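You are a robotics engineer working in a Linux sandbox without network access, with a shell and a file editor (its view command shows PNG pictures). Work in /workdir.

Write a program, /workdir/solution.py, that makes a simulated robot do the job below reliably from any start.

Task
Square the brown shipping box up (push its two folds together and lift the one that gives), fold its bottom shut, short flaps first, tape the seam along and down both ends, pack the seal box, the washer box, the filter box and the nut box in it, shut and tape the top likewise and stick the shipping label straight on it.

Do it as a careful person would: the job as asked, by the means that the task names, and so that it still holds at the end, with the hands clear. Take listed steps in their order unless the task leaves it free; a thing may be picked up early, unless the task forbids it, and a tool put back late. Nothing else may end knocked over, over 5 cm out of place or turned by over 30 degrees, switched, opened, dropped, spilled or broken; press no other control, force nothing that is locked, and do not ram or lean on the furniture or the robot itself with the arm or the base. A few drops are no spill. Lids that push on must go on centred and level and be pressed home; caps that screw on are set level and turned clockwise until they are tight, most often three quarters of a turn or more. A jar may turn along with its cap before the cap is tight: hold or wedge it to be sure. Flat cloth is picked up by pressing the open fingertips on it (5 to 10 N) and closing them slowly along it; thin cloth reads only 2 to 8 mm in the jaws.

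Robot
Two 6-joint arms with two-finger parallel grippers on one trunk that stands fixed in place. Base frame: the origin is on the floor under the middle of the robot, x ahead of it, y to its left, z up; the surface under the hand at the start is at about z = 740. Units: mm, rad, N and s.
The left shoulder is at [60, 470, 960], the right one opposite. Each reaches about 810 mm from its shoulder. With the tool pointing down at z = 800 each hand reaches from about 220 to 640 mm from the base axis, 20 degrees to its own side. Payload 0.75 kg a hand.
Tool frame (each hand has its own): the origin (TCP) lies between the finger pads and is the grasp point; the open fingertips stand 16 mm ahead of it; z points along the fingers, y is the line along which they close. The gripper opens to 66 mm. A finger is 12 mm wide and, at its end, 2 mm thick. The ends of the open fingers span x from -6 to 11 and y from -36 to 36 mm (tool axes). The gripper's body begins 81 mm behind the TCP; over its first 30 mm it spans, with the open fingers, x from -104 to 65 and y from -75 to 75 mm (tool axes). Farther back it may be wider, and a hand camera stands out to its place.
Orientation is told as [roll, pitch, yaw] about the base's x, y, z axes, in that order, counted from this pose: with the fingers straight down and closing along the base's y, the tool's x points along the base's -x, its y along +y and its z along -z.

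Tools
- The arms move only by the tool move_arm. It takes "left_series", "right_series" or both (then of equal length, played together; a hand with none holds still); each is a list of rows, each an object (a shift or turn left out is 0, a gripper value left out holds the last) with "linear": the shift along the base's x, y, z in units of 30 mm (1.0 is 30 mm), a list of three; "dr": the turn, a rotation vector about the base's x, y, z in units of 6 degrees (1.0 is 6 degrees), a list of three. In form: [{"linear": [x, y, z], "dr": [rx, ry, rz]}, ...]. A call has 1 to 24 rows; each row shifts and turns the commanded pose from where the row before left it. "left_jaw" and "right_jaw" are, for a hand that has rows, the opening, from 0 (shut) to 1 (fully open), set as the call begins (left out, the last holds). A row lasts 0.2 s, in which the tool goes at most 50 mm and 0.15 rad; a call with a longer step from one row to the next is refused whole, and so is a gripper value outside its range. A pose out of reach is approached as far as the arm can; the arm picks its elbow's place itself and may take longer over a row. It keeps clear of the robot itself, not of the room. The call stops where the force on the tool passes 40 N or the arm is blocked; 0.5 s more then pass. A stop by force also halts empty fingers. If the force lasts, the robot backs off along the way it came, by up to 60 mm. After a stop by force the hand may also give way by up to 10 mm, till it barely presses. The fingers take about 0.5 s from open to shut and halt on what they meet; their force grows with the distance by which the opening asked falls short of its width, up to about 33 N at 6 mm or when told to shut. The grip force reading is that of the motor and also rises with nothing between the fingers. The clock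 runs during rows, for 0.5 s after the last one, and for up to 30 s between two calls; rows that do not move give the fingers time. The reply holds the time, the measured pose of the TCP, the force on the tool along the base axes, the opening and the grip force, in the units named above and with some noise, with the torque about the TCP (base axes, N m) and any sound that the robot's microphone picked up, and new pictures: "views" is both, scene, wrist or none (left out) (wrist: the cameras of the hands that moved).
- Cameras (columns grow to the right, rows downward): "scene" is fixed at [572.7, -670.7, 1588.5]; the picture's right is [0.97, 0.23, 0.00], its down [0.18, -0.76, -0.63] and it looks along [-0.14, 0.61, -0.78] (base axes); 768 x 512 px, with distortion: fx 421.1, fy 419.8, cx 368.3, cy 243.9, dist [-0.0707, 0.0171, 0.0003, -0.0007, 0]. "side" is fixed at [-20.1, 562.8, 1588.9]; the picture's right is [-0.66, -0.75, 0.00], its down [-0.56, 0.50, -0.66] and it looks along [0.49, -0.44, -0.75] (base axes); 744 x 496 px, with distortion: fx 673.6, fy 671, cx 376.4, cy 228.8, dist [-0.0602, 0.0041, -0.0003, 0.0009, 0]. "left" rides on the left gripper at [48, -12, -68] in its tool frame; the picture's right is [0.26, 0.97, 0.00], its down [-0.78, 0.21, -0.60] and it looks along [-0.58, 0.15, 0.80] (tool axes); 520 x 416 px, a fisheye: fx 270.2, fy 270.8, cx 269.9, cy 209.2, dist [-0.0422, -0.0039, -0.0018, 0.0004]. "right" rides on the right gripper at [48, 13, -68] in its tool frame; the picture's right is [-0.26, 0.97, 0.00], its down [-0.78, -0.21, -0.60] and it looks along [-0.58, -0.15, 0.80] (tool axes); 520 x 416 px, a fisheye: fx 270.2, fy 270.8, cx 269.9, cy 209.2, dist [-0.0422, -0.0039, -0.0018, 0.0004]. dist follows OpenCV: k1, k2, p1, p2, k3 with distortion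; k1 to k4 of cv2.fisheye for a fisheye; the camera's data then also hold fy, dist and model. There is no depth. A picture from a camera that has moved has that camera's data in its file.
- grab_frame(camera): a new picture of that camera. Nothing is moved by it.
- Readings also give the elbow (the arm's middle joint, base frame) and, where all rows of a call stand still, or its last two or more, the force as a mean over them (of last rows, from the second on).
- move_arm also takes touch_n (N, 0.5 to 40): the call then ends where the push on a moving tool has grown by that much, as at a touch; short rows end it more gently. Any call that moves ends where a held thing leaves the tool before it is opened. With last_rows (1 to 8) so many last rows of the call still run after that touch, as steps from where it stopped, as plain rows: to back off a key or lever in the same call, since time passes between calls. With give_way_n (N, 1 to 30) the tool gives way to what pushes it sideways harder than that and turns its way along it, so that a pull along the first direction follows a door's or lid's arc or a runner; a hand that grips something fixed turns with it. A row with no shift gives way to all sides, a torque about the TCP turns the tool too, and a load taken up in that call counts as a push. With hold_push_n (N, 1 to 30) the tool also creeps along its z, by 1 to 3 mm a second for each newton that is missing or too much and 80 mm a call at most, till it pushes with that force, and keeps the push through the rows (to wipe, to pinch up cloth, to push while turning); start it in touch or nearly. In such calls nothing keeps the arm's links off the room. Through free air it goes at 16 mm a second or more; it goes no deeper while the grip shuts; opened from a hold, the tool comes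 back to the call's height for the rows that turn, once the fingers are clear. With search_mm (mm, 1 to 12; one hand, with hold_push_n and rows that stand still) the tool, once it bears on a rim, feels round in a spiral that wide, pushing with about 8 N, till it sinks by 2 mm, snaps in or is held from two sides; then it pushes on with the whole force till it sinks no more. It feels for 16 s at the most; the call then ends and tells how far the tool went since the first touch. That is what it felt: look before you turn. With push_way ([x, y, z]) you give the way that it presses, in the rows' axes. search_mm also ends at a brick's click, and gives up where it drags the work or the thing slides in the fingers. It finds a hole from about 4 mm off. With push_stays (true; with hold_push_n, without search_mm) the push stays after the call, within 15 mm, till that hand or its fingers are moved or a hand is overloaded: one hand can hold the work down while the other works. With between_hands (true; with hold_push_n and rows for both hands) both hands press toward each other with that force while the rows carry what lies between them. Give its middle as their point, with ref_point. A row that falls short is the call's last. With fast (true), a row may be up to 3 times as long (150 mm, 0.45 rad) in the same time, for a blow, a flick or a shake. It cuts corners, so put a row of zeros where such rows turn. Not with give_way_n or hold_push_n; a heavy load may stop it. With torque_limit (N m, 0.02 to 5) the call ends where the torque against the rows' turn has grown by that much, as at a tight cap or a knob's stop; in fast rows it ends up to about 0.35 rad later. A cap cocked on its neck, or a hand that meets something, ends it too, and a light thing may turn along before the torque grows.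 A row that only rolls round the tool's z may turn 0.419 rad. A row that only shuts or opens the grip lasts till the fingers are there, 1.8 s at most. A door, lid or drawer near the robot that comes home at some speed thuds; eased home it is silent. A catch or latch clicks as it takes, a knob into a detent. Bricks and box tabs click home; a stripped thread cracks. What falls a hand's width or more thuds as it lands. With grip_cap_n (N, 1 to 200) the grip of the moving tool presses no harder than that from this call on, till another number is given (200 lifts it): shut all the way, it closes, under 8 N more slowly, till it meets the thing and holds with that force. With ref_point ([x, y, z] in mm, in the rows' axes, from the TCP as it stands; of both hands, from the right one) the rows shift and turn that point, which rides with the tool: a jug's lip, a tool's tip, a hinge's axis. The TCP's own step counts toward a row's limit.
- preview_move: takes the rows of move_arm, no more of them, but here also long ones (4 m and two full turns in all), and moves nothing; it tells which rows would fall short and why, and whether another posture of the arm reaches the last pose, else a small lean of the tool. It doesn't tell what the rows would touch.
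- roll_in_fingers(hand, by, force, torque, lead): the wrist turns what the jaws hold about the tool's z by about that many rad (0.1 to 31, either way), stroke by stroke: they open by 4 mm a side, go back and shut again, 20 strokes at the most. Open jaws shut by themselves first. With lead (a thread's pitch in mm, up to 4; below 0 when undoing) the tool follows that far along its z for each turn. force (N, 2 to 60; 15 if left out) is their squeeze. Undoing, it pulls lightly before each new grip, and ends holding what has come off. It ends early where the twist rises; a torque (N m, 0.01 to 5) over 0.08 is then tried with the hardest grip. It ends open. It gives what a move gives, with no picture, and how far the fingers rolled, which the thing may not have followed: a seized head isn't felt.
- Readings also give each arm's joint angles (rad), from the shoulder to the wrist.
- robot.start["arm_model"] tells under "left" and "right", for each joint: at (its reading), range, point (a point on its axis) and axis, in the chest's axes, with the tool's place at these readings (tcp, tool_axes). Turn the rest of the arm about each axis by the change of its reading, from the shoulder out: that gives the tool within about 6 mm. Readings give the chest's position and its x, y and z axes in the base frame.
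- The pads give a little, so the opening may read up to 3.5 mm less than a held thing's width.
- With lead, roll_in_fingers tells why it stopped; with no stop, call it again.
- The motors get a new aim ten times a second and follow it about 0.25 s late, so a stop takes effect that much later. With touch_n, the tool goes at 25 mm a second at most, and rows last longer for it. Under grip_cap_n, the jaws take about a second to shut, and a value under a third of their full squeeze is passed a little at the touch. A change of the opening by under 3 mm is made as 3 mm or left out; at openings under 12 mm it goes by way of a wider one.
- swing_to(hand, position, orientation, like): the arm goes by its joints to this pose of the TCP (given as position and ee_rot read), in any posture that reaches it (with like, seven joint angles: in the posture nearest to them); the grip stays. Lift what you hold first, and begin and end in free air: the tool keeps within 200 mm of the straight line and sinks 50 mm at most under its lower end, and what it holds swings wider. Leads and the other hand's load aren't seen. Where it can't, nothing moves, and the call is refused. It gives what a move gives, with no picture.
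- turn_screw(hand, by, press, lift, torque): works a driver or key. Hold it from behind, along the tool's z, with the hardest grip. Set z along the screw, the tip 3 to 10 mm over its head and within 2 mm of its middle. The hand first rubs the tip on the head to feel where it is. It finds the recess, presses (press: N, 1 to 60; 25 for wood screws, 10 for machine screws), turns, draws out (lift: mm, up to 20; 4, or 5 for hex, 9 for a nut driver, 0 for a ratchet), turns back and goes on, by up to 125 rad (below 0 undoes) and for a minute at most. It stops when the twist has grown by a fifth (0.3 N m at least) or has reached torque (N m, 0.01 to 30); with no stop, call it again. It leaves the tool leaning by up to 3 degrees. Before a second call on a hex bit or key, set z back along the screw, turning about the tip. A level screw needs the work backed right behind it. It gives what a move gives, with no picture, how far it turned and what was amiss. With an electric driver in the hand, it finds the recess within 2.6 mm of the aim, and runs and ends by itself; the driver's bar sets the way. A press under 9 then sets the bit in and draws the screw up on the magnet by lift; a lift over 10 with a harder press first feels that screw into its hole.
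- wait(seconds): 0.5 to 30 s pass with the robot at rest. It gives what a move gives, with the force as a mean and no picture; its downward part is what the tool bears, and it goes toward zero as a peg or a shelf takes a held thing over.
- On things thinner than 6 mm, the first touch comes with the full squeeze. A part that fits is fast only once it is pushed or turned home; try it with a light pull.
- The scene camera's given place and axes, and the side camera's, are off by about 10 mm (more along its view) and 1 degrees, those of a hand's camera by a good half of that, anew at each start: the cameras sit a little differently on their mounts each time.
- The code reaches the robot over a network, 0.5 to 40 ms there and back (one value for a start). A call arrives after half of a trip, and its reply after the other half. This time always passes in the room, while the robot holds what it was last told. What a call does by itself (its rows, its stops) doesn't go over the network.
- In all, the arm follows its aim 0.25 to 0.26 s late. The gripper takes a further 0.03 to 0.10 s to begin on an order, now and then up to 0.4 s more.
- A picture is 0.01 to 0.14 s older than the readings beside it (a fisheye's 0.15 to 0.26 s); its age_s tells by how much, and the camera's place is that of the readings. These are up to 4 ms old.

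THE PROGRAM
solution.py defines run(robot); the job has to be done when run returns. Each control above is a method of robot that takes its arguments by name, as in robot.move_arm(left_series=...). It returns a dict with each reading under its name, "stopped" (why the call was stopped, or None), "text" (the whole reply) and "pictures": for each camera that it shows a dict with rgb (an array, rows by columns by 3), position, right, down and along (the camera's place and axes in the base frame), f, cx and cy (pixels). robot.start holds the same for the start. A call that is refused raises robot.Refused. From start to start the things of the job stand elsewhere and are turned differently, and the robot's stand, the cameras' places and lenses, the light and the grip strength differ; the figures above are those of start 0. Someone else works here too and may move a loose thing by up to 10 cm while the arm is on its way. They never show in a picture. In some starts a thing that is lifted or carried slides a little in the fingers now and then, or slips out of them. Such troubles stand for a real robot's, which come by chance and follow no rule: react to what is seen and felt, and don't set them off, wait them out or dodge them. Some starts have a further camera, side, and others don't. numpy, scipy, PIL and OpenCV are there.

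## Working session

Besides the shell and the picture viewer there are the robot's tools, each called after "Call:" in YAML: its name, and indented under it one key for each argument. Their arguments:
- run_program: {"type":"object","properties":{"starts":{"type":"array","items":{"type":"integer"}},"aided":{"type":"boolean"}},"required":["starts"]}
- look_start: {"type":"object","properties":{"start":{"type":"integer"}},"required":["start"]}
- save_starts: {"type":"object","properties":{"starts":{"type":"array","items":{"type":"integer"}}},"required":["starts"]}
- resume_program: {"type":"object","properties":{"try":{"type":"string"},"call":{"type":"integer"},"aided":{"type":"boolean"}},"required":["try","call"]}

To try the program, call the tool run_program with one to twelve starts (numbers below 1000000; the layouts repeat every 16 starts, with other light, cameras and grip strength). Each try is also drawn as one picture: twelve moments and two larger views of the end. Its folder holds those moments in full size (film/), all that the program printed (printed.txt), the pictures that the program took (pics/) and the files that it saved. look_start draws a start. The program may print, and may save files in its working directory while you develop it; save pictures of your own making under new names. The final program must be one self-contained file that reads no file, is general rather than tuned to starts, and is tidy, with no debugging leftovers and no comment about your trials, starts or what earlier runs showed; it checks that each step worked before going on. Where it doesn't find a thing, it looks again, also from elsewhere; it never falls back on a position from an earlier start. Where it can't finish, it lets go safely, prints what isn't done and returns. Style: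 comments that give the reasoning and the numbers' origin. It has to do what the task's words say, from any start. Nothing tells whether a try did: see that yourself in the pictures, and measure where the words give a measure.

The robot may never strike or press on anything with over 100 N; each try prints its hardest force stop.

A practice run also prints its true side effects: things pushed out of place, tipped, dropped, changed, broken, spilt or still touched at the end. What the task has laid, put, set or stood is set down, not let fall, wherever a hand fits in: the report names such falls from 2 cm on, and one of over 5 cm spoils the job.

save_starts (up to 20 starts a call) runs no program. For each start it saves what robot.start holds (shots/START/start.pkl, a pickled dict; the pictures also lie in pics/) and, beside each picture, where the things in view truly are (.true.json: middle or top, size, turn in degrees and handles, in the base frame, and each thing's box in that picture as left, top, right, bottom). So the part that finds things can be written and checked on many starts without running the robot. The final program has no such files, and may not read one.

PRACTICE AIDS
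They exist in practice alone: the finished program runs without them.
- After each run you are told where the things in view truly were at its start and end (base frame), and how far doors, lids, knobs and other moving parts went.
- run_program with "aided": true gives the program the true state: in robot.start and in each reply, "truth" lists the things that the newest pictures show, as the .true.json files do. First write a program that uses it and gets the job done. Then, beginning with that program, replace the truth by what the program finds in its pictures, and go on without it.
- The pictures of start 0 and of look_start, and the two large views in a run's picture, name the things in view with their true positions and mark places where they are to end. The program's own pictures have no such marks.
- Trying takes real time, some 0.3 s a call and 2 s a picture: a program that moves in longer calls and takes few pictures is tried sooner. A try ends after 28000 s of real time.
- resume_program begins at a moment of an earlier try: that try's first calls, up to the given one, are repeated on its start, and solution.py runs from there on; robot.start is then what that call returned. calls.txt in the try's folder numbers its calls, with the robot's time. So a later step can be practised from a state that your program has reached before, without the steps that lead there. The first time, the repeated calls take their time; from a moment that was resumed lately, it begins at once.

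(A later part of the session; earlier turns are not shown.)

```bash
cd /workdir; cat src/geo.py src/vision.py
```

```text
import numpy as np
import cv2
from scipy.spatial.transform import Rotation

X, Y, Z = np.eye(3)
TOOL_DOWN = np.diag([-1.0, 1.0, -1.0])


def vec(*values):
    return np.array(values, float)


def unit(v):
    v = np.asarray(v, float)
    return v / np.linalg.norm(v)


def turn(axis, degrees):
    return Rotation.from_rotvec(unit(axis) * np.radians(degrees)).as_matrix()


def rotvec(R):
    return Rotation.from_matrix(R).as_rotvec()


def from_rotvec(v):
    return Rotation.from_rotvec(v).as_matrix()


def tool_axes(z, y):
    """Tool orientation whose fingers point along z and close as nearly along y as they can."""
    z = unit(z)
    y = unit(np.asarray(y, float) - z * (np.asarray(y, float) @ z))
    return np.column_stack([np.cross(y, z), y, z])


def heading(azimuth, dip=0.0):
    """Unit vector at an azimuth from x and a dip below the horizontal, in degrees."""
    a, d = np.radians(azimuth), np.radians(dip)
    return vec(np.cos(a) * np.cos(d), np.sin(a) * np.cos(d), -np.sin(d))


class Pose:
    def __init__(self, p=(0, 0, 0), R=None):
        self.p = np.array(p, float)
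        self.R = np.eye(3) if R is None else np.array(R, float)

    def __matmul__(self, other):
        if isinstance(other, Pose):
            return Pose(self.R @ other.p + self.p, self.R @ other.R)
        return np.asarray(other, float) @ self.R.T + self.p

    def inv(self):
        return Pose(-self.R.T @ self.p, self.R.T)

    def shifted(self, d):
        return Pose(self.p + d, self.R)

    def turned(self, R, about):
        return Pose(about + R @ (self.p - about), R @ self.R)

    def towards(self, other, s):
        return Pose(self.p + s * (other.p - self.p), from_rotvec(s * rotvec(other.R @ self.R.T)) @ self.R)


class Camera:
    def __init__(self, pic):
        self.rgb = pic.get('rgb')
        R = np.column_stack([pic['right'], pic['down'], pic['along']]).astype(float)
        self.pose = Pose(pic['position'], Rotation.from_matrix(R).as_matrix())
        self.f = vec(pic['f'], pic.get('fy', pic['f']))
        self.c = vec(pic['cx'], pic['cy'])
        self.k = np.array(pic.get('dist', [0] * 5), float)
        self.fisheye = pic.get('model') == 'fisheye'

    def project(self, points, pose=None):
        pose = pose or self.pose
        q = (np.asarray(points, float) - pose.p) @ pose.R
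        k = self.k
        if self.fisheye:
            r = np.hypot(q[..., 0], q[..., 1]) + 1e-9
            t = np.minimum(np.arctan2(r, q[..., 2]), 1.6)
            t2 = t * t
            d = q[..., :2] * (t * (1 + t2 * (k[0] + t2 * (k[1] + t2 * (k[2] + t2 * k[3])))) / r)[..., None]
        else:
            n = np.clip(q[..., :2] / np.maximum(q[..., 2:], 1e-3), -1.6, 1.6)
            x, y = n[..., 0], n[..., 1]
            r2 = x * x + y * y
            g = 1 + r2 * (k[0] + r2 * (k[1] + r2 * k[4]))
            d = np.stack([x * g + 2 * k[2] * x * y + k[3] * (r2 + 2 * x * x),
                          y * g + k[2] * (r2 + 2 * y * y) + 2 * k[3] * x * y], -1)
        return d * self.f + self.c

    def rays(self, pixels, pose=None):
        px = np.asarray(pixels, float).reshape(-1, 1, 2)
        K = np.array([[self.f[0], 0, self.c[0]], [0, self.f[1], self.c[1]], [0, 0, 1]])
        n = (cv2.fisheye.undistortPoints(px, K, self.k[:4]) if self.fisheye
             else cv2.undistortPoints(px, K, self.k)).reshape(-1, 2)
        d = np.column_stack([n, np.ones(len(n))]) @ (pose or self.pose).R.T
        return d / np.linalg.norm(d, axis=1, keepdims=True)

    def on_level(self, pixels, z):
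        d = self.rays(pixels)
        return self.pose.p + d * ((z - self.pose.p[2]) / d[:, 2])[:, None]

    def resample(self, points):
        uv = self.project(points).astype(np.float32)
        return cv2.remap(self.rgb, uv[..., 0], uv[..., 1], cv2.INTER_LINEAR)


UPPER_ARM, ELBOW_KINK, FOREARM, HAND = 305.94, np.arctan2(60, 300), 300.0, 199.7
SHOULDER = {'left': vec(60, 470, 960), 'right': vec(60, -470, 960)}
SIDE = {'left': 1.0, 'right': -1.0}


def joints_for(hand, pose, bent=1):
    """The six joint angles of a pose (elbow up, wrist bent down for 1, up for -1), and the reach to spare."""
    w = pose.p - HAND * pose.R[:, 2] - SHOULDER[hand]
    az = np.arctan2(w[1], w[0])
    r, d = np.hypot(w[0], w[1]), np.linalg.norm(w)
    bend = np.arccos(np.clip((d * d - UPPER_ARM ** 2 - FOREARM ** 2) / (2 * UPPER_ARM * FOREARM), -1, 1))
    upper = np.arctan2(r, w[2]) - np.arctan2(FOREARM * np.sin(bend), UPPER_ARM + FOREARM * np.cos(bend))
    M = (from_rotvec(Z * az) @ from_rotvec(Y * (upper + bend))).T @ pose.R
    s = -SIDE[hand]
    q = vec(s * az, upper - ELBOW_KINK, bend + ELBOW_KINK, s * np.arctan2(bent * M[1, 2], bent * M[0, 2]),
            bent * np.arccos(np.clip(M[2, 2], -1, 1)), s * np.arctan2(bent * M[2, 1], -bent * M[2, 0]))
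    return q, UPPER_ARM + FOREARM - d


def wrap(a):
    return (a + np.pi) % (2 * np.pi) - np.pi


def forward(hand, q):
    """Tool pose of six joint angles, with the joints' axes and a point on each."""
    s = -SIDE[hand]
    R1 = from_rotvec(Z * s * q[0])
    elbow = SHOULDER[hand] + R1 @ from_rotvec(Y * (q[1] + ELBOW_KINK)) @ (Z * UPPER_ARM)
    R3 = R1 @ from_rotvec(Y * (q[1] + q[2]))
    wrist = elbow + R3[:, 2] * FOREARM
    R4 = R3 @ from_rotvec(Z * s * q[3])
    R = R4 @ from_rotvec(Y * q[4]) @ from_rotvec(Z * s * q[5])
    axes = np.array([Z * s, R1[:, 1], R1[:, 1], R3[:, 2] * s, R4[:, 1], R[:, 2] * s])
    points = np.array([SHOULDER[hand], SHOULDER[hand], elbow, wrist, wrist, wrist])
    return Pose(wrist + HAND * R[:, 2], R), axes, points


def jacobian(hand, q):
    """Columns: the TCP's shift (m) and turn (rad) for each joint."""
    pose, axes, points = forward(hand, q)
    return np.vstack([np.cross(axes, pose.p - points).T / 1000, axes.T])


JOINT_LOW, JOINT_HIGH = vec(-3.05, -1.815, 0.035, -3.05, -1.83, -3.05), vec(3.05, 1.222, 3.107, 3.05, 2.2, 3.05)
from geo import *

CORNERS = np.array([(x, y, z) for x in (-1, 1) for y in (-1, 1) for z in (-1, 1)], float)


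def ramp(value, low, high):
    return np.clip((value - low) / (high - low), 0, 1)


def sample(image, uv):
    uv = uv.astype(np.float32)
    return cv2.remap(image, uv[..., 0], uv[..., 1], cv2.INTER_LINEAR)


class View(Camera):
    """A picture with the colour measures that tell the things apart."""

    def __init__(self, pic, slack, cast=(0.0, 0.0)):
        super().__init__(pic)
        self.pic = pic
        self.slack = np.repeat([slack[0], np.radians(slack[1])], 3)
        self.image = cv2.GaussianBlur(self.rgb.astype(np.float32), (0, 0), 0.8)
        r, g, b = np.moveaxis(np.log(self.image + 6), -1, 0)
        self.red, self.blue = r - g - cast[0], b - g - cast[1]
        self.light = self.image.max(-1)
        self.known = np.maximum(ramp(self.light, 40, 75), ramp(np.abs(r - b), 0.15, 0.3) * ramp(self.light, 12, 25))

    def showing(self, rgb, slack):
        return View(dict(self.pic, rgb=rgb), slack)

    def cardboard(self):
        return ramp(self.red - self.blue, 0.18, 0.32) * ramp(self.red, -0.02, 0.06) * ramp(self.red, 0.75, 0.55)

    def warm(self):
        """The orange tape and the gun's red."""
        return ramp(self.red - self.blue, 0.68, 0.85)

    def coloured(self, hue):
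        """Strong colour of a hue, which is given as the logarithms of red and of blue over green."""
        along = (self.red * hue[0] + self.blue * hue[1]) / (hue @ hue)
        across = np.abs(self.red * hue[1] - self.blue * hue[0]) / (hue @ hue)
        return ramp(along, 0.5, 0.7) * ramp(across / np.maximum(along, 0.1), 0.5, 0.35)

    def white(self):
        return ramp(np.abs(self.red - 0.03), 0.16, 0.1) * ramp(np.abs(self.blue), 0.28, 0.2) * ramp(self.light, 90, 135)

    def table(self):
        return ramp(self.red, -0.05, -0.1) * ramp(self.blue, 0.1, 0.03) * self.known


class Slabs:
    """Cuboids, for any number of hypotheses at once: middles (n, k, 3), axes (n, k, 3, 3), half sizes (k, 3)."""

    def __init__(self, p, R, half):
        self.p, self.R, self.half = p, R, np.asarray(half, float)

    def moved(self, p, R):
        return Slabs(p[:, None] + np.einsum('nij,nkj->nki', R, self.p), R[:, None] @ self.R, self.half)

    def points(self, index, local):
        return self.p[:, index] + np.einsum('nmij,mj->nmi', self.R[:, index], local)

    def cast(self, eye, rays):
        """Distance along each ray to the first cuboid, and the normal of the face met."""
        o = np.einsum('kij,ki->kj', self.R[0], eye - self.p[0])[:, None]
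        d = rays @ self.R[0] + 1e-9
        a, b = (-self.half[:, None] - o) / d, (self.half[:, None] - o) / d
        enter = np.minimum(a, b)
        t = enter.max(-1)
        t[(t > np.maximum(a, b).min(-1)) | (t < 0)] = 1e6
        k, n = t.argmin(0), np.arange(len(rays))
        return t[k, n], self.R[0][k, :, enter[k, n].argmax(-1)]

    def outline(self, eye, spacing, margin):
        """Points of the edges that show from `eye`: cuboid, place in it, outward direction, and whether the edge
        stands against the background."""
        index, local, along = [], [], []
        for k, half in enumerate(self.half):
            o = (eye - self.p[0, k]) @ self.R[0, k]
            for i, j, l in ((0, 1, 2), (1, 2, 0), (2, 0, 1)):
                n = int(2 * half[i] / spacing)
                for a, b in ((1, 1), (1, -1), (-1, 1), (-1, -1)):
                    if n and (a * o[j] > half[j]) != (b * o[l] > half[l]):
                        q = np.empty((n, 3))
                        q[:, i], q[:, j], q[:, l] = (2 * np.arange(n) + 1 - n) / n * half[i], a * half[j], b * half[l]
                        index += [k] * n
                        local.append(q)
                        along += [self.R[0, k, :, i]] * n
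        index, local = np.array(index), np.vstack(local)
        ray = self.points(index, local)[0] - eye
        far = np.linalg.norm(ray, axis=1)
        ray /= far[:, None]
        out = np.cross(ray, along)
        out *= (np.sign((out * (eye - self.p[0, index])).sum(1)) / (np.linalg.norm(out, axis=1) + 1e-9))[:, None]
        near, inner = self.cast(eye, ray - out * (0.3 / far)[:, None])
        beyond, outer = self.cast(eye, ray + out * np.maximum(margin, 4.0 / far)[:, None])
        rim = beyond > 1e5
        step = (beyond > far + 12) | (np.abs((inner * outer).sum(1)) < 0.8)
        keep = (near > far - 3) & (beyond > far - 12) & (rim | step)
        return index[keep], local[keep], out[keep], rim[keep]


class Wire(Slabs):
    """Edges of one rigid thing given point by point: places, directions along the edge, and directions out of it."""

    def __init__(self, p, R, local, along, out):
        self.p, self.R, self.local, self.along, self.out = p[:, None], R[:, None], local, along, out

    def outline(self, eye, spacing, margin):
        index = np.zeros(len(self.local), int)
        out = np.cross(self.points(index, self.local)[0] - eye, self.along @ self.R[0, 0].T)
        out *= (np.sign((out * (self.out @ self.R[0, 0].T)).sum(1)) / np.linalg.norm(out, axis=1))[:, None]
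        return index, self.local, out, index == 0


def strokes(lines, spacing):
    """Points, directions and outward directions of (start, end, outward) lines, as Wire takes them."""
    rows = []
    for start, end, out in lines:
        start, end = vec(*start), vec(*end)
        n = max(1, int(np.linalg.norm(end - start) / spacing))
        rows += [(start + (end - start) * (i + 0.5) / n, unit(end - start), out) for i in range(n)]
    return np.array(rows, float).transpose(1, 0, 2)


def find_edges(view, paint, uv, normal, rim, reach):
    """Along each normal, the offset of the likeliest edge and how far to trust it."""
    steps = np.arange(-reach - 4, reach + 5)
    line = uv[:, None] + steps[:, None] * normal[:, None]
    colour, inside, known = sample(view.image, line), sample(paint, line), sample(view.known, line)
    change = np.linalg.norm(colour[:, 2:] - colour[:, :-2], axis=-1) / (np.linalg.norm(colour[:, 1:-1], axis=-1) + 30)
    before = np.maximum(inside[:, :-8], inside[:, 2:-6])
    after, seen = np.minimum(inside[:, 8:], inside[:, 6:-2]), np.maximum(known[:, 8:], known[:, 6:-2])
    gate = np.where(rim[:, None], before * (1 - after) * seen, 0.5 * inside[:, :-8] * inside[:, 8:])
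    peak = (change[:, 3:-3] >= change[:, 2:-4]) & (change[:, 3:-3] >= change[:, 4:-2])
    trust = gate * ramp(change[:, 3:-3], 0.03, 0.12) * peak
    best = (trust * np.exp(-(steps[4:-4] / reach) ** 2)).argmax(1)
    n = np.arange(len(uv))
    a, b, c = (change[n, best + k] for k in (2, 3, 4))
    return best - reach + np.clip(0.5 * (a - c) / (a - 2 * b + c - 1e-9), -0.5, 0.5), trust[n, best], known[:, reach + 4]


def corrected(pose, error):
    return Pose(pose.p + error[:3], from_rotvec(error[3:]) @ pose.R)


class Fit:
    """Fits a shape's edges to pictures by damped least squares. The cameras' places are let go as well, within
    their slack. `spread` says how far each value may lie from `guess`; 0 holds it."""

    def __init__(self, views, paints, shape, guess, spread, start=None, reaches=(16, 10, 6, 4, 3), spacing=10.0):
        guess, spread = np.array(guess, float), np.array(spread, float)
        free = np.flatnonzero(spread)
        self.x = np.array(guess if start is None else start, float)
        self.errors = np.zeros((len(views), 6))
        prior = np.concatenate([spread[free]] + [view.slack for view in views]) ** -2.0
        for reach in reaches:
            for _ in range(2):
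                J, r, w, self.support = self._linearise(views, paints, shape, free, reach, spacing)
                off = np.r_[(self.x - guess)[free], self.errors.ravel()]
                step = np.zeros(len(prior))
                for scale in (0.6, 0.35, 0.2):
                    # Neighbouring points err together, so each counts as if it were good to 2 pixels only.
                    weight = w / 4 / (1 + ((r - J @ step) / max(0.8, scale * reach)) ** 2) ** 2
                    H = J.T @ (J * weight[:, None]) + np.diag(prior)
                    step = np.linalg.solve(H, J.T @ (weight * r) - prior * off)
                self.x[free] += step[:len(free)]
                self.errors += step[len(free):].reshape(-1, 6)
        self.information = H
        self.found = sum(good for good, _ in self.support)
        self.quality = self.found / (sum(expected for _, expected in self.support) + 5)
        self.doubt = np.zeros(len(guess))
        self.doubt[free] = np.sqrt(np.diag(np.linalg.inv(H)))[:len(free)]
        self.poses = [corrected(view.pose, e) for view, e in zip(views, self.errors)]

    def _linearise(self, views, paints, shape, free, reach, spacing):
        trials = np.tile(self.x, (len(free) + 1, 1))
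        trials[np.arange(1, len(trials)), free] += 0.01
        body = shape(trials)
        rows, offsets, weights, support, self.marks = [], [], [], [], []
        for v, (view, paint) in enumerate(zip(views, paints)):
            pose = corrected(view.pose, self.errors[v])
            index, local, out, rim = body.outline(pose.p, spacing, 2 / view.f[0])
            points = body.points(index, local)
            uv = view.project(points[0], pose)
            slope = np.stack([view.project(points[0] + 0.01 * axis, pose) - uv for axis in np.eye(3)], -1) * 100
            tangent = np.einsum('mij,mj->mi', slope, np.cross(out, points[0] - pose.p))
            normal = tangent[:, ::-1] * [1, -1] / (np.linalg.norm(tangent, axis=1, keepdims=True) + 1e-9)
            pull = np.einsum('mi,mij->mj', normal, slope)
            sign = np.sign((pull * out).sum(1))[:, None]
            normal, pull = normal * sign, pull * sign
            offset, trust, known = find_edges(view, paint, uv, normal, rim, reach)
            J = np.zeros((len(uv), len(free) + 6 * len(views)))
            J[:, :len(free)] = np.einsum('nmi,mi->mn', points[1:] - points[0], pull) * 100
            J[:, len(free) + 6 * v:][:, :6] = np.hstack([-pull, np.cross(pull, points[0] - pose.p)])
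            rows.append(J)
            offsets.append(offset)
            weights.append(trust)
            good = (trust > 0.2) & (np.abs(offset) < 2)
            support.append((int((good & rim).sum()), int((rim & (good | (known > 0.7))).sum())))
            self.marks.append((uv, rim, good, trust))
        return np.vstack(rows), np.concatenate(offsets), np.concatenate(weights), support


def likeliest(views, paints, shape, guess, span):
    """Coarse search within `span` of the guess for the values that put most of the shape on its own colour."""
    maps = [cv2.GaussianBlur(paint - (1 - paint) * view.known, (0, 0), 3) for view, paint in zip(views, paints)]
    half = shape(np.array([guess], float)).half
    index = np.repeat(np.arange(len(half)), 9)
    local = (np.vstack([CORNERS, np.zeros(3)]) * 0.85 * half[:, None]).reshape(-1, 3)
    random = np.random.default_rng(0)
    trials = guess + random.uniform(-1, 1, (1200, len(guess))) * span
    for scatter in (0.15, 0.07, 0.03, 0.0):
        points = shape(trials).points(index, local)
        score = sum(sample(evidence, view.project(points)).mean(1) for view, evidence in zip(views, maps))
        best = trials[np.argsort(-score)[:12]]
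        trials = np.vstack([best, np.repeat(best, 25, 0) + random.normal(0, scatter, (300, len(guess))) * span])
    return best[0]


def locate(views, paints, shape, guesses, spread, span, enough=0.85):
    """Fits the shape as it is expected and, while too few of its edges are found, where a search puts it."""
    fits = []
    for search in (False, True):
        for guess in guesses:
            start = likeliest(views, paints, shape, np.array(guess, float), np.array(span)) if search else guess
            fits.append(Fit(views, paints, shape, start, spread))
            if fits[-1].quality >= enough:
                return fits[-1]
    return max(fits, key=lambda fit: fit.quality * fit.found)


def best_match(view, centre, reach, half, patches, yaws):
    """Lays a level rectangle of half sizes `half` everywhere within `reach` of the centre and at all the yaws.
    Each patch is a paint and the part of the rectangle that should have it, as a function of the place (-1 to 1).
    Returns the product of the shares found, and the pose, where it is highest."""
    pitch = 3.0
    x, y = np.meshgrid(*[np.arange(-reach - 80, reach + 80, pitch)] * 2)
    points = centre + np.stack([x, y, 0 * x], -1)
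    maps = [sample(paint.astype(np.float32), view.project(points)) for paint, _ in patches]
    size = int(1.3 * np.hypot(*half) / pitch)
    kx, ky = np.meshgrid(*[pitch * np.arange(-size, size + 1)] * 2)
    best = (-1.0, None)
    for yaw in yaws:
        c, s = heading(yaw)[:2]
        parts = [part((c * kx + s * ky) / half[0], (c * ky - s * kx) / half[1]).astype(np.float32) for _, part in patches]
        score = np.prod([cv2.filter2D(paint, -1, part / part.sum()) for paint, part in zip(maps, parts)], 0)
        score[np.maximum(np.abs(x), np.abs(y)) > reach] = 0
        k = np.unravel_index(score.argmax(), score.shape)
        if score[k] > best[0]:
            best = (score[k], Pose(points[k], turn(Z, yaw)))
    return best


def inside(u, v):
    return np.maximum(np.abs(u), np.abs(v)) < 1


def border(u, v):
    return inside(u / 1.25, v / 1.25) & ~inside(u, v)
```

```bash
cd /workdir; cat src/shapes.py src/motion.py src/boxwork.py
```

```text
from vision import *

TABLE = 740.0
# The box: half sizes inside and over the walls, flap length and board thickness (mm).
INNER_L, INNER_W, HALF_L, HALF_W, HALF_H, FLAP, BOARD = 110.0, 75.0, 113.5, 78.5, 52.75, 76.0, 3.5
# Half lengths of walls and flaps, and half heights to the creases: the two ends first, then the two sides.
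WALL_HALF, FLAP_HALF, CREASE = vec(75, 75, 110, 110), vec(72.35, 72.35, 107.35, 107.35), vec(47, 47, 51, 51)


def turns(axis, degrees):
    return Rotation.from_rotvec(np.radians(degrees)[:, None] * axis).as_matrix()


def box_slabs(corner, up, down):
    """Walls and flaps (left, right, near, far) about the box's middle, for corner angles and flap angles."""
    n = len(corner)
    c, s, o = np.cos(np.radians(corner)), np.sin(np.radians(corner)), np.zeros(n)
    across, end, x, y = np.column_stack([-c, s, o]), np.column_stack([s, c, o]), np.tile(X, (n, 1)), np.tile(Y, (n, 1))
    out, along = np.stack([-end, end, -y, y], 1), np.stack([across, across, x, x], 1)
    middle = np.stack([-INNER_L * x, INNER_L * x, -INNER_W * across, INNER_W * across], 1) + BOARD / 2 * out
    p, R = [middle], [np.stack([along, out, np.broadcast_to(Z, out.shape)], -1)]
    for way, angles in ((Z, up), (-Z, down)):
        c, s = np.cos(np.radians(angles))[..., None], np.sin(np.radians(angles))[..., None]
        p.append(middle + CREASE[:, None] * way + FLAP / 2 * (c * way - s * out))
        R.append(np.stack([along, c * out + s * way, c * way - s * out], -1))
    flaps = [(h, BOARD / 2, FLAP / 2) for h in FLAP_HALF]
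    return Slabs(np.hstack(p), np.concatenate(R, 1), [(h, BOARD / 2, k) for h, k in zip(WALL_HALF, CREASE)] + 2 * flaps)


LYING = np.column_stack([Y, Z, X])


def lying_box(v):
    """Values: x, y and z of the table under the middle of the wall that lies on it, yaw, corner angle."""
    n = len(v)
    body = box_slabs(v[:, 4], np.zeros((n, 4)), np.zeros((n, 4)))
    body.p = body.p - body.p[:, 2:3] + BOARD / 2 * Y
    return body.moved(v[:, :3], turns(Z, v[:, 3]) @ LYING)


def placed(body, pose, v):
    """The first six values shift and turn a body along and about the axes of `pose` (mm, degrees)."""
    return body.moved(pose @ v[:, :3], pose.R @ from_rotvec(np.radians(v[:, 3:6])))


def adjusted(pose, v):
    return pose @ Pose(v[:3], from_rotvec(np.radians(v[3:6])))


def standing_box(top, under):
    """Values: shift and turn of the top, corner angle, the four upper flaps' angles."""
    def shape(v):
        body = box_slabs(v[:, 6], v[:, 7:], np.full((len(v), 4), under))
        body.p = body.p - HALF_H * Z
        return placed(body, top, v)
    return shape


def rigid(parts, pose):
    """A thing made of (middle, turn about z, half sizes) cuboids."""
    middles, yaws, halves = (np.array(column, float) for column in zip(*parts))
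    return lambda v: placed(Slabs(middles[None], turns(Z, yaws)[None], halves), pose, v)


# The gun's axes: origin in the roller's middle, x away from the handle, y towards the roll, z along the axles.
# The handle is one cuboid; eight more, turned against each other, make up the round roll.
GUN = [((-228, 33.5, 0), 0, (60, 10.5, 16.5))] + [((-104.5, 60, 0), 22.5 * k, (53, 10.5, 24)) for k in range(8)]
TAPE_RUN = ((-33, 34, 0), -62, (38, 0.5, 24))


def finger_edges(width):
    """The open fingers' outline as their own camera sees it: the end, the pad's far edge and the back's near edge."""
    lines = []
    for s in (-1, 1):
        y = s * width / 2
        lines += [((-0.6, y, 16), (6.8, y, 16), Z), ((-2.3, y + s * 0.2, 14), (-17.3, y + s * 4.0, -29), -X),
                  ((8.2, y + s * 3.0, 14), (15.1, y + s * 16.5, -19), s * Y)]
    edges = strokes(lines, 1.5)
    return lambda v: Wire(np.zeros((len(v), 3)), np.tile(np.eye(3), (len(v), 1, 1)), *edges)
from shapes import *

HANDS = ('left', 'right')
# How far each joint trails its command through friction (rad).
PLAY = vec(0.004, 0.010, 0.010, 0.003, 0.004, 0.003)
# The joints' stiffness (N m/rad), from how far each gives under a known load.
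STIFFNESS = vec(80, 175, 220, 35, 150, 10)
TIP = vec(2, 0, 16)
# Where each hand's camera is meant to sit, from the robot's description.
MOUNT = {hand: Pose([47.6, -12.5 * s, -68.5], Rotation.from_matrix(np.column_stack(
    [[0.255 * s, 0.967, 0], [-0.776, 0.205 * s, -0.596], [-0.577, 0.151 * s, 0.803]])).as_matrix())
    for hand, s in SIDE.items()}


def capped(v, limit):
    return v * min(1.0, limit / (np.linalg.norm(v) + 1e-9))


def tip_pose(point, R, local=(3, 0, 16)):
    return Pose(np.asarray(point, float) - R @ vec(*local), R)


def nudged(hand, pose, q, change):
    """The pose after a small change of the joint angles q."""
    shift = jacobian(hand, q) @ change
    return Pose(pose.p + 1000 * shift[:3], from_rotvec(shift[3:]) @ pose.R)


class Snag(Exception):
    """A move that was stopped by a force or a lost grip, or that did not have its effect."""


class Rig:
    def __init__(self, robot):
        self.robot = robot
        self.reply = robot.start
        self.offsets = {h: np.zeros(6) for h in HANDS}
        self.mount = dict(MOUNT)
        self.slack = (10.0, 3.0)
        self.cast = {h: np.zeros(2) for h in HANDS}
        self.aim = {h: self.pose(h) for h in HANDS}
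        self.lead = {h: np.zeros(6) for h in HANDS}
        self.views = []

    def pose(self, hand):
        R = Rotation.from_euler('xyz', self.reply[hand + '_ee_rot']).as_matrix() @ TOOL_DOWN
        return nudged(hand, Pose(self.reply[hand + '_position'], R), self.joints(hand), self.offsets[hand])

    def force(self, hand):
        return vec(*self.reply[hand + '_force'])

    def width(self, hand):
        return self.reply[hand + '_gripper_width']

    def joints(self, hand):
        return np.delete(self.reply[hand + '_joint angles'], 2)

    def solve(self, hand, pose):
        return joints_for(hand, pose, np.sign(self.joints(hand)[4]))[0]

    def loaded(self, hand, pose, *loads):
        """What to command for the soft arm to stand at `pose` while it exerts (force, point of the tool) pairs."""
        q = self.solve(hand, pose)
        at, axes, points = forward(hand, q)
        torque = sum(np.cross(axes, at @ point - points) @ force / 1000 for force, point in loads)
        bent = forward(hand, q + torque / STIFFNESS)[0]
        return Pose(pose.p + bent.p - at.p, bent.R)

    def anchor(self, *hands):
        for hand in hands:
            self.aim[hand] = self.pose(hand)

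    def _rows(self, hand, path):
        def command(pose, q, lead):
            return nudged(hand, pose, q, PLAY * lead - self.offsets[hand])

        q, lead = self.solve(hand, self.aim[hand]), self.lead[hand]
        at, rows = command(self.aim[hand], q, lead), []
        for pose in path:
            q_next = self.solve(hand, pose)
            lead, q = np.clip(lead + wrap(q_next - q) / 0.003, -1, 1), q_next
            to = command(pose, q, lead)
            step, spin = to.p - at.p, rotvec(to.R @ at.R.T)
            step *= min(1, 49.5 / (np.linalg.norm(step) + 1e-9))
            spin *= min(1, 0.149 / (np.linalg.norm(spin) + 1e-9))
            rows.append({'linear': (step / 30).tolist(), 'dr': (np.degrees(spin) / 6).tolist()})
            at = Pose(at.p + step, from_rotvec(spin) @ at.R)
        self.aim[hand], self.lead[hand] = path[-1], lead
        return rows

    def play(self, paths, jaws=None, **options):
        """Runs lists of poses, one a row, in calls of 24 rows at most."""
        count = max(len(p) for p in paths.values())
        paths = {h: list(p) + [p[-1]] * (count - len(p)) for h, p in paths.items()}
        for first in range(0, count, 24):
            args = dict(options)
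            for hand, path in paths.items():
                args[hand + '_series'] = self._rows(hand, path[first:first + 24])
                if jaws and hand in jaws:
                    args[hand + '_jaw'] = float(np.clip(jaws[hand] / 66, 0, 1))
            self.reply = self.robot.move_arm(**args)
            if self.reply['stopped']:
                self.lead.update({h: np.zeros(6) for h in paths})
                self.anchor(*paths)
                raise Snag(self.reply['stopped'])
            short = [h for h in paths if any(key.startswith(h + ' hand') and 'reach' in key for key in self.reply)]
            self.anchor(*short)

    def move(self, left=None, right=None, step=30.0, jaws=None, rest=0, **options):
        """Straight moves through the given poses (one or a list a hand), both hands in step."""
        ways = {h: ([w] if isinstance(w, Pose) else list(w)) for h, w in zip(HANDS, (left, right)) if w is not None}
        for h in (jaws or {}):
            ways.setdefault(h, [self.aim[h]])
        paths = {h: [] for h in ways}
        at = {h: self.aim[h] for h in ways}
        for k in range(max(len(w) for w in ways.values())):
            to = {h: w[min(k, len(w) - 1)] for h, w in ways.items()}
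            n = max(max(np.linalg.norm(to[h].p - at[h].p) / step,
                        np.linalg.norm(rotvec(to[h].R @ at[h].R.T)) / min(0.12, step / 150)) for h in ways)
            n = max(1, int(np.ceil(n - 1e-6)))
            for h in ways:
                paths[h] += [at[h].towards(to[h], (i + 1) / n) for i in range(n)]
            at = to
        for h in ways:
            paths[h] += [at[h]] * rest
        self.play(paths, jaws, **options)

    def travel(self, left=None, right=None, jaws=None, **options):
        """A move through free air with the joints turning evenly, which keeps the wrists from stretching straight."""
        ways = {h: ([w] if isinstance(w, Pose) else list(w)) for h, w in zip(HANDS, (left, right)) if w is not None}
        paths = {}
        for hand, way in ways.items():
            q = [self.solve(hand, pose) for pose in [self.aim[hand]] + way]
            path = []
            for a, b in zip(q, q[1:]):
                fine = [forward(hand, a + (b - a) * s)[0] for s in np.linspace(0, 1, 9)]
                need = max(max(np.linalg.norm(v.p - u.p) / 42, np.linalg.norm(rotvec(v.R @ u.R.T)) / 0.13)
                           for u, v in zip(fine, fine[1:]))
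                n = max(1, int(np.ceil(max(8 * need, np.abs(b - a).max() / 0.2))))
                path += [forward(hand, a + (b - a) * (i + 1) / n)[0] for i in range(n)]
            paths[hand] = path
        self.play(paths, jaws, **options)

    def rise(self, height, *hands):
        """Straight up, for those of the hands whose fingertips are lower."""
        low = {h: self.aim[h].shifted((height - self.aim[h].p[2]) * Z) for h in hands if self.aim[h].p[2] < height - 5}
        if low:
            self.move(**low)

    def reach(self, left=None, right=None, within=2.5, **options):
        """A move through free air, made good from the readings until the hands stand where they should."""
        goals = {h: (w if isinstance(w, Pose) else w[-1]) for h, w in zip(HANDS, (left, right)) if w is not None}
        self.move(left, right, **options)
        for _ in range(3):
            self.anchor(*goals)
            off = {h: g for h, g in goals.items() if np.linalg.norm(self.pose(h).p - g.p) > within
                   or np.linalg.norm(rotvec(self.pose(h).R @ g.R.T)) > within / 100}
            if not off:
                break
            self.move(**off, step=10)
        self.anchor(*goals)

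    def wait(self, seconds):
        self.reply = self.robot.wait(seconds=seconds)

    def look(self, *hands):
        """Pictures from the hands' cameras, once the arms have come to rest."""
        self.wait(0.5)
        views = [View(self.robot.grab_frame(camera=h)['pictures'][h], self.slack, self.cast[h]) for h in hands]
        for hand, view in zip(hands, views):
            view.pose = self.pose(hand) @ self.mount[hand]
        self.views = views
        return views

    def compliance(self, hand, pose, point=TIP):
        """How far (mm) a point of the tool gives for each newton on it."""
        at, axes, points = forward(hand, self.solve(hand, pose))
        J = np.cross(axes, at @ point - points).T
        return J @ (J / STIFFNESS).T / 1000

    def push(self, paths, forces, limit=18.0, gain=0.6, step=8.0, every=2):
        """Leads the fingertips along paths against a load. The expected forces are fed forward, and what the
        tips still lag behind is turned into more force, up to `limit` newtons."""
        trim = {h: np.zeros(3) for h in paths}
        count = len(next(iter(paths.values())))
        for first in range(0, count, every):
            ways = {}
            for h in paths:
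                ways[h] = []
                for pose, force in list(zip(paths[h], forces[h]))[first:first + every]:
                    ways[h].append(self.loaded(h, pose, (capped(force + trim[h], limit), TIP)))
            self.move(**ways, step=step)
            for h in paths:
                k = min(first + every, count) - 1
                lag = paths[h][k] @ TIP - self.pose(h) @ TIP
                # Joint friction takes up about 3 mm, which is no sign of a missing force.
                more = np.linalg.solve(self.compliance(h, paths[h][k]) + np.eye(3), lag)
                trim[h] = capped(forces[h][k] + trim[h] + gain * more, limit) - forces[h][k]
from contextlib import suppress
from motion import *


class Trouble(Exception):
    """A step that cannot be finished."""


def hand_axes(azimuth, dip, roll=0.0):
    return tool_axes(heading(azimuth, dip), heading(azimuth + 90)) @ turn(Z, roll)


def azimuth_of(direction):
    return np.degrees(np.arctan2(direction[1], direction[0]))


def level(point, yaw):
    return Pose(point, turn(Z, yaw))


def touching(point, normal, R, width=0.0):
    """Tool pose whose fingertips, `width` apart, just touch the plane through `point` with this outward normal."""
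    reach = 6 * abs(R[:, 0] @ normal) + (2 + width / 2) * abs(R[:, 1] @ normal)
    return tip_pose(point + normal * reach, R, (2, 0, 16))


def apart(a, b):
    """Distance (mm) and angle (degrees) between two poses."""
    return np.linalg.norm(a.p - b.p), np.degrees(np.linalg.norm(rotvec(a.R @ b.R.T)))


def park(rig, *hands):
    """Out of the other hand's way, higher than anything on the table."""
    rig.travel(**{h: Pose([320, 400 * SIDE[h], 1100], hand_axes(-20 * SIDE[h], 75)) for h in hands})


def withdraw(rig, height):
    """After a snag: lets go of any flap, and takes both hands straight up."""
    rig.anchor(*HANDS)
    for _ in range(3):
        with suppress(Snag):
            rig.move(jaws={h: max(rig.width(h), 20) for h in HANDS}, rest=2, grip_cap_n=200)
            rig.move(**{h: rig.aim[h] @ Pose(-15 * Z) for h in HANDS}, step=10)
            rig.rise(height, *HANDS)
            return
```

```bash
cd /workdir; cat src/seeing.py src/squaring.py
```

```text
from scipy.optimize import least_squares
from boxwork import *


def within_reach(hand, pose, spare=20.0):
    short = max(0, spare - joints_for(hand, pose)[1])
    return pose.shifted(short * unit(SHOULDER[hand] - pose @ vec(0, 0, -HAND)))


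def vantage(hand, target, distance, azimuth, dip, roll=0.0):
    """The hand placed so that its camera has the target in the upper half of the picture, clear of the fingers."""
    R = hand_axes(azimuth, dip, roll)
    ray = R @ MOUNT[hand].R @ unit([0, -0.22, 1])
    return within_reach(hand, Pose(np.asarray(target, float) - distance * ray - R @ MOUNT[hand].p, R))


OPEN = {'left': 66, 'right': 66}
# Azimuth, dip and roll of the looks at the flat box that tell most about the joints' zero points.
CALIBRATION_LOOKS = {'left': ((-60, 55, -90), (-80, 55, 0), (-100, 65, 0), (-20, 55, 90)),
                     'right': ((20, 55, -90), (100, 65, 0), (80, 55, 45), (80, 55, 135))}
FLAT = 2.0
# Logarithms of red and of blue over green of brown board; what a camera shows beyond that is its colour cast.
CARDBOARD = vec(0.2, -0.36)


def lying_frame(values):
    return Pose(values[:3], turn(Z, values[3]))


def flat_middle(values):
    return lying_frame(values) @ vec(0, -INNER_W, 8)


def sight(rig, hands, target, examine, what, distance=370, dip=72):
    """Looks at the target from up to four places, until `examine` finds the thing in the pictures."""
    for swing, farther, steeper in ((18, 0, 0), (-8, 70, 8), (30, -20, -8), (5, 140, 14)):
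        rig.travel(**{h: vantage(h, target, distance + farther, azimuth_of(target - SHOULDER[h]) - SIDE[h] * swing,
                                 dip + steeper) for h in hands}, jaws={h: 66 for h in hands})
        views = rig.look(*hands)
        fit = examine(views)
        rig.seen(what, views, fit)
        if fit.quality > 0.7:
            return fit
    raise Trouble(what + ' was not found')


def find_flat_box(rig):
    def examine(views):
        paints = [view.cardboard() for view in views]
        start = likeliest(views, paints, lying_box, vec(450, 75, TABLE, 0, FLAT), vec(180, 260, 0, 45, 0))
        return Fit(views, paints, lying_box, start, [50, 50, 0, 20, 0], reaches=(30, 20, 12, 6, 4, 3))

    return sight(rig, HANDS, vec(440, 0, TABLE), examine, 'the flat box', 420).x


def see_lying_box(rig, guess, hands=HANDS):
    def examine(views):
        paints = [view.cardboard() for view in views]
        guesses = [np.r_[guess[:4], corner] for corner in (guess[4], 88, 48, FLAT, 68, 25)]
        return locate(views, paints, lying_box, guesses, [30, 30, 0, 10, 15], [130, 130, 0, 35, 0])

    return sight(rig, hands, flat_middle(guess), examine, 'the lying box', 400).x


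def find_table_edge(rig):
    """The x at which the table's green begins in front of the robot, with the hands over the table."""
    x, y = np.meshgrid(np.arange(120, 420, 3.0), np.arange(-220, 220, 10.0))
    points = np.stack([x, y, np.full_like(x, TABLE)], -1)
    green = np.max([sample(view.table(), view.project(points)) for view in rig.look(*HANDS)], 0)
    begins = cv2.blur(green, (5, 1)) > 0.6
    if begins.any(1).sum() < 8:
        raise Trouble('the table was not found')
    return np.percentile(x[0, begins.argmax(1)][begins.any(1)], 30)


GUN_MIDDLE = vec(-140, 50, 0)


def fit_gun(views, guess):
    """The gun lying on its mat: the fit, and the pose of its roller."""
    for view in views:
        # The mat is as dark as the fingers, but here they hide little.
        view.known = np.ones_like(view.known)
    middle, parts = guess @ Pose(GUN_MIDDLE), [(p - GUN_MIDDLE, yaw, half) for p, yaw, half in GUN]
    fit = locate(views, [view.warm() for view in views], rigid(parts, middle), [np.zeros(6)], [30, 30, 1, 0, 0, 10],
                 [170, 200, 0, 0, 0, 50], enough=0.75)
    return fit, adjusted(middle, fit.x) @ Pose(-GUN_MIDDLE)


def see_gun(rig, guess, distance):
    fit = sight(rig, ['right'], guess @ GUN_MIDDLE, lambda views: fit_gun(views, guess)[0], 'the tape gun', distance, 78)
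    return adjusted(guess @ Pose(GUN_MIDDLE), fit.x) @ Pose(-GUN_MIDDLE)


def calibrate(rig, flat):
    """The joints' zero points are off by a degree or two and the cameras by millimetres. The fingertips show how each
    camera sits, and the flat box, seen from eight sides, shows the joints' errors. Returns the box, or None if the
    looks disagree because it was moved meanwhile."""
    looks, pictures, tints = [], {h: [] for h in HANDS}, {h: [] for h in HANDS}
    for k in range(4):
        rig.travel(**{h: vantage(h, flat_middle(flat), 330, *CALIBRATION_LOOKS[h][k]) for h in HANDS}, jaws=OPEN)
        for hand, view in zip(HANDS, rig.look(*HANDS)):
            view.slack *= 3
            fit = Fit([view], [view.cardboard()], lying_box, flat, np.zeros(5), reaches=(30, 20, 12, 6, 4, 3))
            pictures[hand].append(view)
            if fit.quality > 0.7:
                looks.append((hand, rig.pose(hand), rig.joints(hand), fit.poses[0], np.linalg.cholesky(fit.information).T))
                uv = view.project(flat_middle(flat) + 60 * CORNERS[None] * [1, 2, 0], fit.poses[0])
                tints[hand].append([np.median(sample(tint, uv)) for tint in (view.red, view.blue)])
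    if min(sum(look[0] == h for look in looks) for h in HANDS) < 3:
        return None
    mounts = {}
    for hand, views in pictures.items():
        # In the mean of the pictures the fingers stay dark and everything behind them is grey.
        view = views[0].showing(np.mean([v.rgb for v in views], 0), (6.0, 0.6))
        view.pose = MOUNT[hand]
        fit = Fit([view], [ramp(view.light, 85, 55)], finger_edges(66), [0], [0], reaches=(30, 20, 12, 6, 3))
        mounts[hand] = fit.poses[0], np.linalg.cholesky(fit.information).T
    size = np.r_[np.tile(np.r_[np.radians([0.6, 0.4, 0.5, 1.5, 1.5, 2.5]), 5, 5, 5, np.radians([0.6] * 3)], 2), 30, 30, 5]

    def unpack(u):
        p = u * size
        return {'left': p[:12], 'right': p[12:24]}, flat + [p[24], p[25], 0, p[26], 0]

    def misfit(u):
        arms, box = unpack(u)
        back, rows = lying_frame(flat) @ lying_frame(box).inv(), []
        for hand, pose, q, seen, weight in looks:
            eye = back @ nudged(hand, pose, q, arms[hand][:6]) @ corrected(mounts[hand][0], arms[hand][6:])
            rows.append(weight @ np.r_[eye.p - seen.p, rotvec(eye.R @ seen.R.T)])
        return np.concatenate(rows + [mounts[h][1] @ arms[h][6:] for h in HANDS] + [u])

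    result = least_squares(misfit, np.zeros(27), loss='soft_l1', f_scale=2)
    arms, box = unpack(result.x)
    rig.note('calibration n %d chi %.2f max %.1f' % (len(looks), np.sqrt(np.mean(result.fun ** 2)), np.abs(result.fun).max()),
             [np.degrees(arms[h][:6]) for h in HANDS], box)
    if np.sqrt(np.mean(result.fun ** 2)) > 2:
        return None
    for hand in HANDS:
        rig.offsets[hand] = rig.offsets[hand] + arms[hand][:6]
        rig.mount[hand] = corrected(mounts[hand][0], arms[hand][6:])
        rig.cast[hand] = np.median(tints[hand], 0) - CARDBOARD
    rig.slack = (1.5, 0.3)
    rig.anchor(*HANDS)
    return box


class Box:
    """The standing box: pose of its top's middle (x towards the right arm's end), corner angle, and the angles by
    which the flaps above (left, right, near, far) and below are folded inward."""

    def __init__(self, top, corner, flaps, under):
        self.top, self.corner, self.flaps, self.under = top, corner, np.array(flaps, float), under
        self.left, self.right, self.near, self.far = self.flaps


def fit_box(views, box, flaps):
    paints, shape = [view.cardboard() for view in views], standing_box(box.top, box.under)
    guesses = [np.r_[np.zeros(6), box.corner, angles] for angles in (flaps, box.flaps)]
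    return locate(views, paints, shape, guesses, [20, 20, 1.5, 1, 1, 8, 4] + [25] * 4, [120, 120, 0, 0, 0, 35, 0] + [0] * 4)


def see_box(job, flaps=None, hands=HANDS):
    rig, box = job.rig, job.box
    rig.rise(box.top.p[2] + 115, *hands)
    x = sight(rig, hands, box.top.p, lambda views: fit_box(views, box, box.flaps if flaps is None else flaps), 'the box').x
    top = adjusted(box.top, x)
    job.box = Box(level(top.p, azimuth_of(top.R[:, 0])), x[6], x[7:], box.under)
    rig.note('   top', job.box.top.p, azimuth_of(top.R[:, 0]))
    return job.box
from seeing import *

SPOT_YAW = -32.0


def survey(job):
    rig = job.rig
    for _ in range(3):
        job.lying = calibrate(rig, find_flat_box(rig))
        if job.lying is not None:
            break
    else:
        raise Trouble('the cameras could not be calibrated')
    job.edge = find_table_edge(rig)
    job.gun = see_gun(rig, Pose([590, -380, TABLE + 35]), 400)
    job.spot = vec(np.clip(job.edge + 130, 380, 415), max(-45, job.gun.p[1] + 256))


def slide_flat(rig, flat, goal):
    """Both hands press their open fingertips on the flat box, which grips them better than the table, and move it."""
    def press(frame, height):
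        return {h: frame @ tip_pose(vec(-30, y, height), hand_axes(-SIDE[h] * 52, 62), TIP)
                for h, y in (('left', 50), ('right', -190))}

    start, end = lying_frame(flat), lying_frame(goal)
    rig.travel(**press(start, 80))
    rig.reach(**press(start, 30))
    drag = 4 * capped(end.p - start.p, 10) / 10
    for frame, force in ((start, -9 * Z), (end, drag - 9 * Z)):
        rig.move(**{h: rig.loaded(h, p, (force, TIP)) for h, p in press(frame, 10).items()}, step=8)
    rig.move(**press(end, 25), step=8)
    rig.anchor(*HANDS)
    rig.rise(TABLE + 120, *HANDS)


def place_flat(job):
    """Moves the flat box to where both fingertips find table beside it and the right hand clears the gun."""
    for _ in range(4):
        flat = job.lying = see_lying_box(job.rig, job.lying)
        goal = flat.copy()
        goal[0] = np.clip(flat[0], 466, 480)
        goal[1] = max(min(flat[1], 110), job.gun.p[1] + 420)
        goal[3] = np.clip(flat[3], -3, 2)
        job.rig.note('flat', flat, goal)
        if np.abs(goal - flat)[:2].max() < 8 and abs(goal[3] - flat[3]) < 3:
            return
        slide_flat(job.rig, flat, goal)
    job.lying = see_lying_box(job.rig, job.lying)


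def spatula(point, azimuth, dip, width):
    """The hand with one finger above the other and the lower fingertip at `point`."""
    R = tool_axes(heading(azimuth, dip), heading(azimuth, dip - 90))
    return tip_pose(point, R, (3, -max(2, width / 2 + 1), 16))


def clamp_pose(frame, x, z):
    return frame @ spatula(vec(x, -20, z), -10, 48, 0)


def wedge_pose(frame, y, z):
    return frame @ spatula(vec(-70, y, z), 95, 58, 66)


def lifting_pose(frame, angle, shut):
    """The right fingertip on the end wall, which turns up about the fold between the two lower panels."""
    a = np.radians(angle)
    radius = 125 if shut else np.interp(angle, [0, 30, 80], [145, 144, 138])
    point = vec(np.interp(angle, [10, 60], [-70, -40]), -INNER_L - radius * np.cos(a) - 3 * np.sin(a),
                2 + radius * np.sin(a) - 3 * min(0, np.cos(a)))
    return frame @ spatula(point, np.interp(angle, [60, 130], [95, 82]), np.interp(angle, [10, 50], [58, 47]), 0 if shut else 66)


def close_look(job, hand):
    """The lying box as this hand's own camera sees it from where it is, which takes the arm's last errors out."""
    views = job.rig.look(hand)
    fit = Fit(views, [views[0].cardboard()], lying_box, job.lying, [10, 10, 4, 3, 0], reaches=(30, 20, 12, 6, 4, 3))
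    job.rig.seen('the lying box ' + hand, views, fit)
    return lying_frame(fit.x if fit.quality > 0.6 else job.lying)


def press_down(rig, hand, pose, force):
    """Presses the fingertip on what lies at `pose`; returns how much higher it has come to rest."""
    rig.move(**{hand: rig.loaded(hand, pose, (-force * Z, TIP)).shifted(-3 * Z)}, step=4)
    return rig.pose(hand).p[2] - pose.p[2]


def clamp_flap(job):
    """The lower long flap stands out 4 mm from under the short flap above it. The left fingertip comes in at the
    height of the gap between the two until it nudges the box, and presses on that ledge. Returns the height of the
    hand with the tip on the bare table."""
    rig = job.rig
    for height in (5.5, 7.0, 4.5):
        rig.reach(left=clamp_pose(lying_frame(job.lying), -150, 30))
        frame = close_look(job, 'left')
        rig.reach(left=clamp_pose(frame, -145, 10), step=10)
        frame = frame.shifted(press_down(rig, 'left', clamp_pose(frame, -145, 0), 8) * Z)
        rig.move(left=clamp_pose(frame, -145, 12), step=6)
        for x in (-135, -128, -122):
            rig.reach(left=clamp_pose(frame, x, height), within=1.0, step=4)
        rest = press_down(rig, 'left', clamp_pose(frame, -120, 0), 9)
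        rig.note('  rest', frame.inv() @ (rig.pose('left') @ vec(3, -2, 16)))
        if 1.8 < rest < 6.5:
            return clamp_pose(frame, 0, 0).p[2]
        release_flap(rig, frame)
    raise Snag('the fingertip missed the flap')


def release_flap(rig, frame):
    rig.move(left=rig.pose('left').shifted(3 * Z), step=5)
    rig.move(left=rig.aim['left'].shifted(frame.R @ vec(-25, 0, 20)), step=10)
    rig.anchor('left')


def swing_wall(rig, frame, start, end, shut):
    angles = np.linspace(start, end, int(abs(end - start) / 8) + 2)[1:]
    rig.move(right=[lifting_pose(frame, a, shut) for a in angles], step=12)


def lift_fold(job, floor):
    """The right finger's pad presses against the right fold, which lies 5 mm over the table, and carries it up."""
    rig = job.rig
    rig.reach(right=wedge_pose(lying_frame(job.lying), -285, 30))
    frame = close_look(job, 'right')
    rig.reach(right=wedge_pose(frame, -278, 10), step=10)
    frame = frame.shifted(press_down(rig, 'right', wedge_pose(frame, -278, 0), 6) * Z)
    rig.move(right=wedge_pose(frame, -278, 8), step=6)
    for y in (-268, -257):
        rig.reach(right=wedge_pose(frame, y, 2.5), within=1.5, step=5)
    rig.note('  in', frame.inv() @ (rig.pose('right') @ vec(3, -34, 16)))
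    for start, end in ((0, 20), (20, 40), (40, 65), (65, 100)):
        swing_wall(rig, frame, start, end, False)
        if rig.pose('left').p[2] < floor + 1.2:
            break
    else:
        rig.wait(10)
    rig.note('lifted %d left %.1f' % (end, rig.pose('left').p[2] - floor))
    back = end - 15 if end == 100 else 5
    swing_wall(rig, frame, end, back, False)
    rig.move(right=rig.aim['right'].shifted(frame.R @ vec(0, -110 if end == 100 else -30, 30)), step=12)


def overfold(job, depth):
    """The creases spring back by about 45 degrees, so the shut fingertips lay the wall over by that much too far."""
    rig, frame, corner = job.rig, lying_frame(job.lying), job.lying[4]
    start = lifting_pose(frame, corner - 14, True)
    rig.travel(right=start.shifted(frame.R @ vec(0, -40, 60)), jaws={'right': 0})
    rig.reach(right=[start.shifted(frame.R @ vec(0, -25, 0)), start])
    swing_wall(rig, frame, corner - 14, depth, True)
    rig.note('deep')
    rig.wait(20)
    swing_wall(rig, frame, depth, 60, True)


def see_corner(job, hands):
    job.rig.rise(TABLE + 220, *hands)
    job.lying = see_lying_box(job.rig, job.lying, hands)
    return job.lying[4]


def open_up(job):
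    rig, depth = job.rig, 135
    if job.lying[4] < 25:
        place_flat(job)
    frame = lying_frame(job.lying)
    rig.travel(left=clamp_pose(frame, -160, 130), right=wedge_pose(frame, -285, 170), jaws={'left': 0, 'right': 66})
    floor = clamp_flap(job)
    if job.lying[4] < 25:
        lift_fold(job, floor)
    for _ in range(3):
        if rig.pose('left').p[2] < floor + 1.2 or not 25 < see_corner(job, ['right']) < 86:
            break
        depth = 135 if job.lying[4] < 65 else min(150, depth + 91 - job.lying[4])
        overfold(job, depth)
    release_flap(rig, frame)


def square_box(job):
    for _ in range(5):
        try:
            open_up(job)
        except Snag:
            withdraw(job.rig, TABLE + 220)
        if see_corner(job, HANDS) > 83:
            return
    raise Trouble('the box could not be squared up')


def lying_pose(values):
    """The lying box's middle and axes: x along it, y up, z away from the robot."""
    corner = np.radians(values[4])
    return lying_frame(values) @ Pose([0, -INNER_W * np.cos(corner), BOARD + INNER_W * np.sin(corner)], LYING)


def stand_up(job):
    """The left hand takes the upper long flap at the near end and stands the box on its far end, bottom up."""
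    rig = job.rig
    box = lying_pose(job.lying)
    grip = Pose([25 - INNER_W * np.cos(np.radians(job.lying[4])), 76.75, -102], tool_axes(turn(Y, -25) @ Z, Y))
    way, swing = [], SPOT_YAW + 90 - job.lying[3]
    for s in np.linspace(0, 1, 10):
        R = turn(Z, s * swing) @ box.R @ turn(X, 90 * s)
        xy = box.p[:2] + (job.spot - box.p[:2]) * min(1, 1.5 * s)
        way.append(Pose([*xy, TABLE + 12 + 127 * abs(R[2, 2]) + HALF_W * abs(R[2, 1])], R) @ grip)
    park(rig, 'right')
    rig.travel(left=(box @ grip @ Pose(-70 * Z)).shifted(90 * Z), jaws={'left': 66})
    rig.reach(left=box @ grip @ Pose(-60 * Z))
    rig.reach(left=box @ grip, step=15)
    rig.move(jaws={'left': 0}, rest=4)
    rig.note('pinched', rig.width('left'))
    rig.move(left=way[0], step=10)
    rig.move(left=way[1:], step=20)
    rig.move(left=way[-1].shifted(-12 * Z), step=8, rest=2)
    rig.note('down')
    rig.move(jaws={'left': 50}, rest=3)
    rig.move(left=rig.aim['left'] @ Pose(-70 * Z), step=20)
    job.box = Box(level([*job.spot, TABLE + 127 + HALF_H], SPOT_YAW), 180 - job.lying[4], np.zeros(4), 0)
    see_box(job)
```

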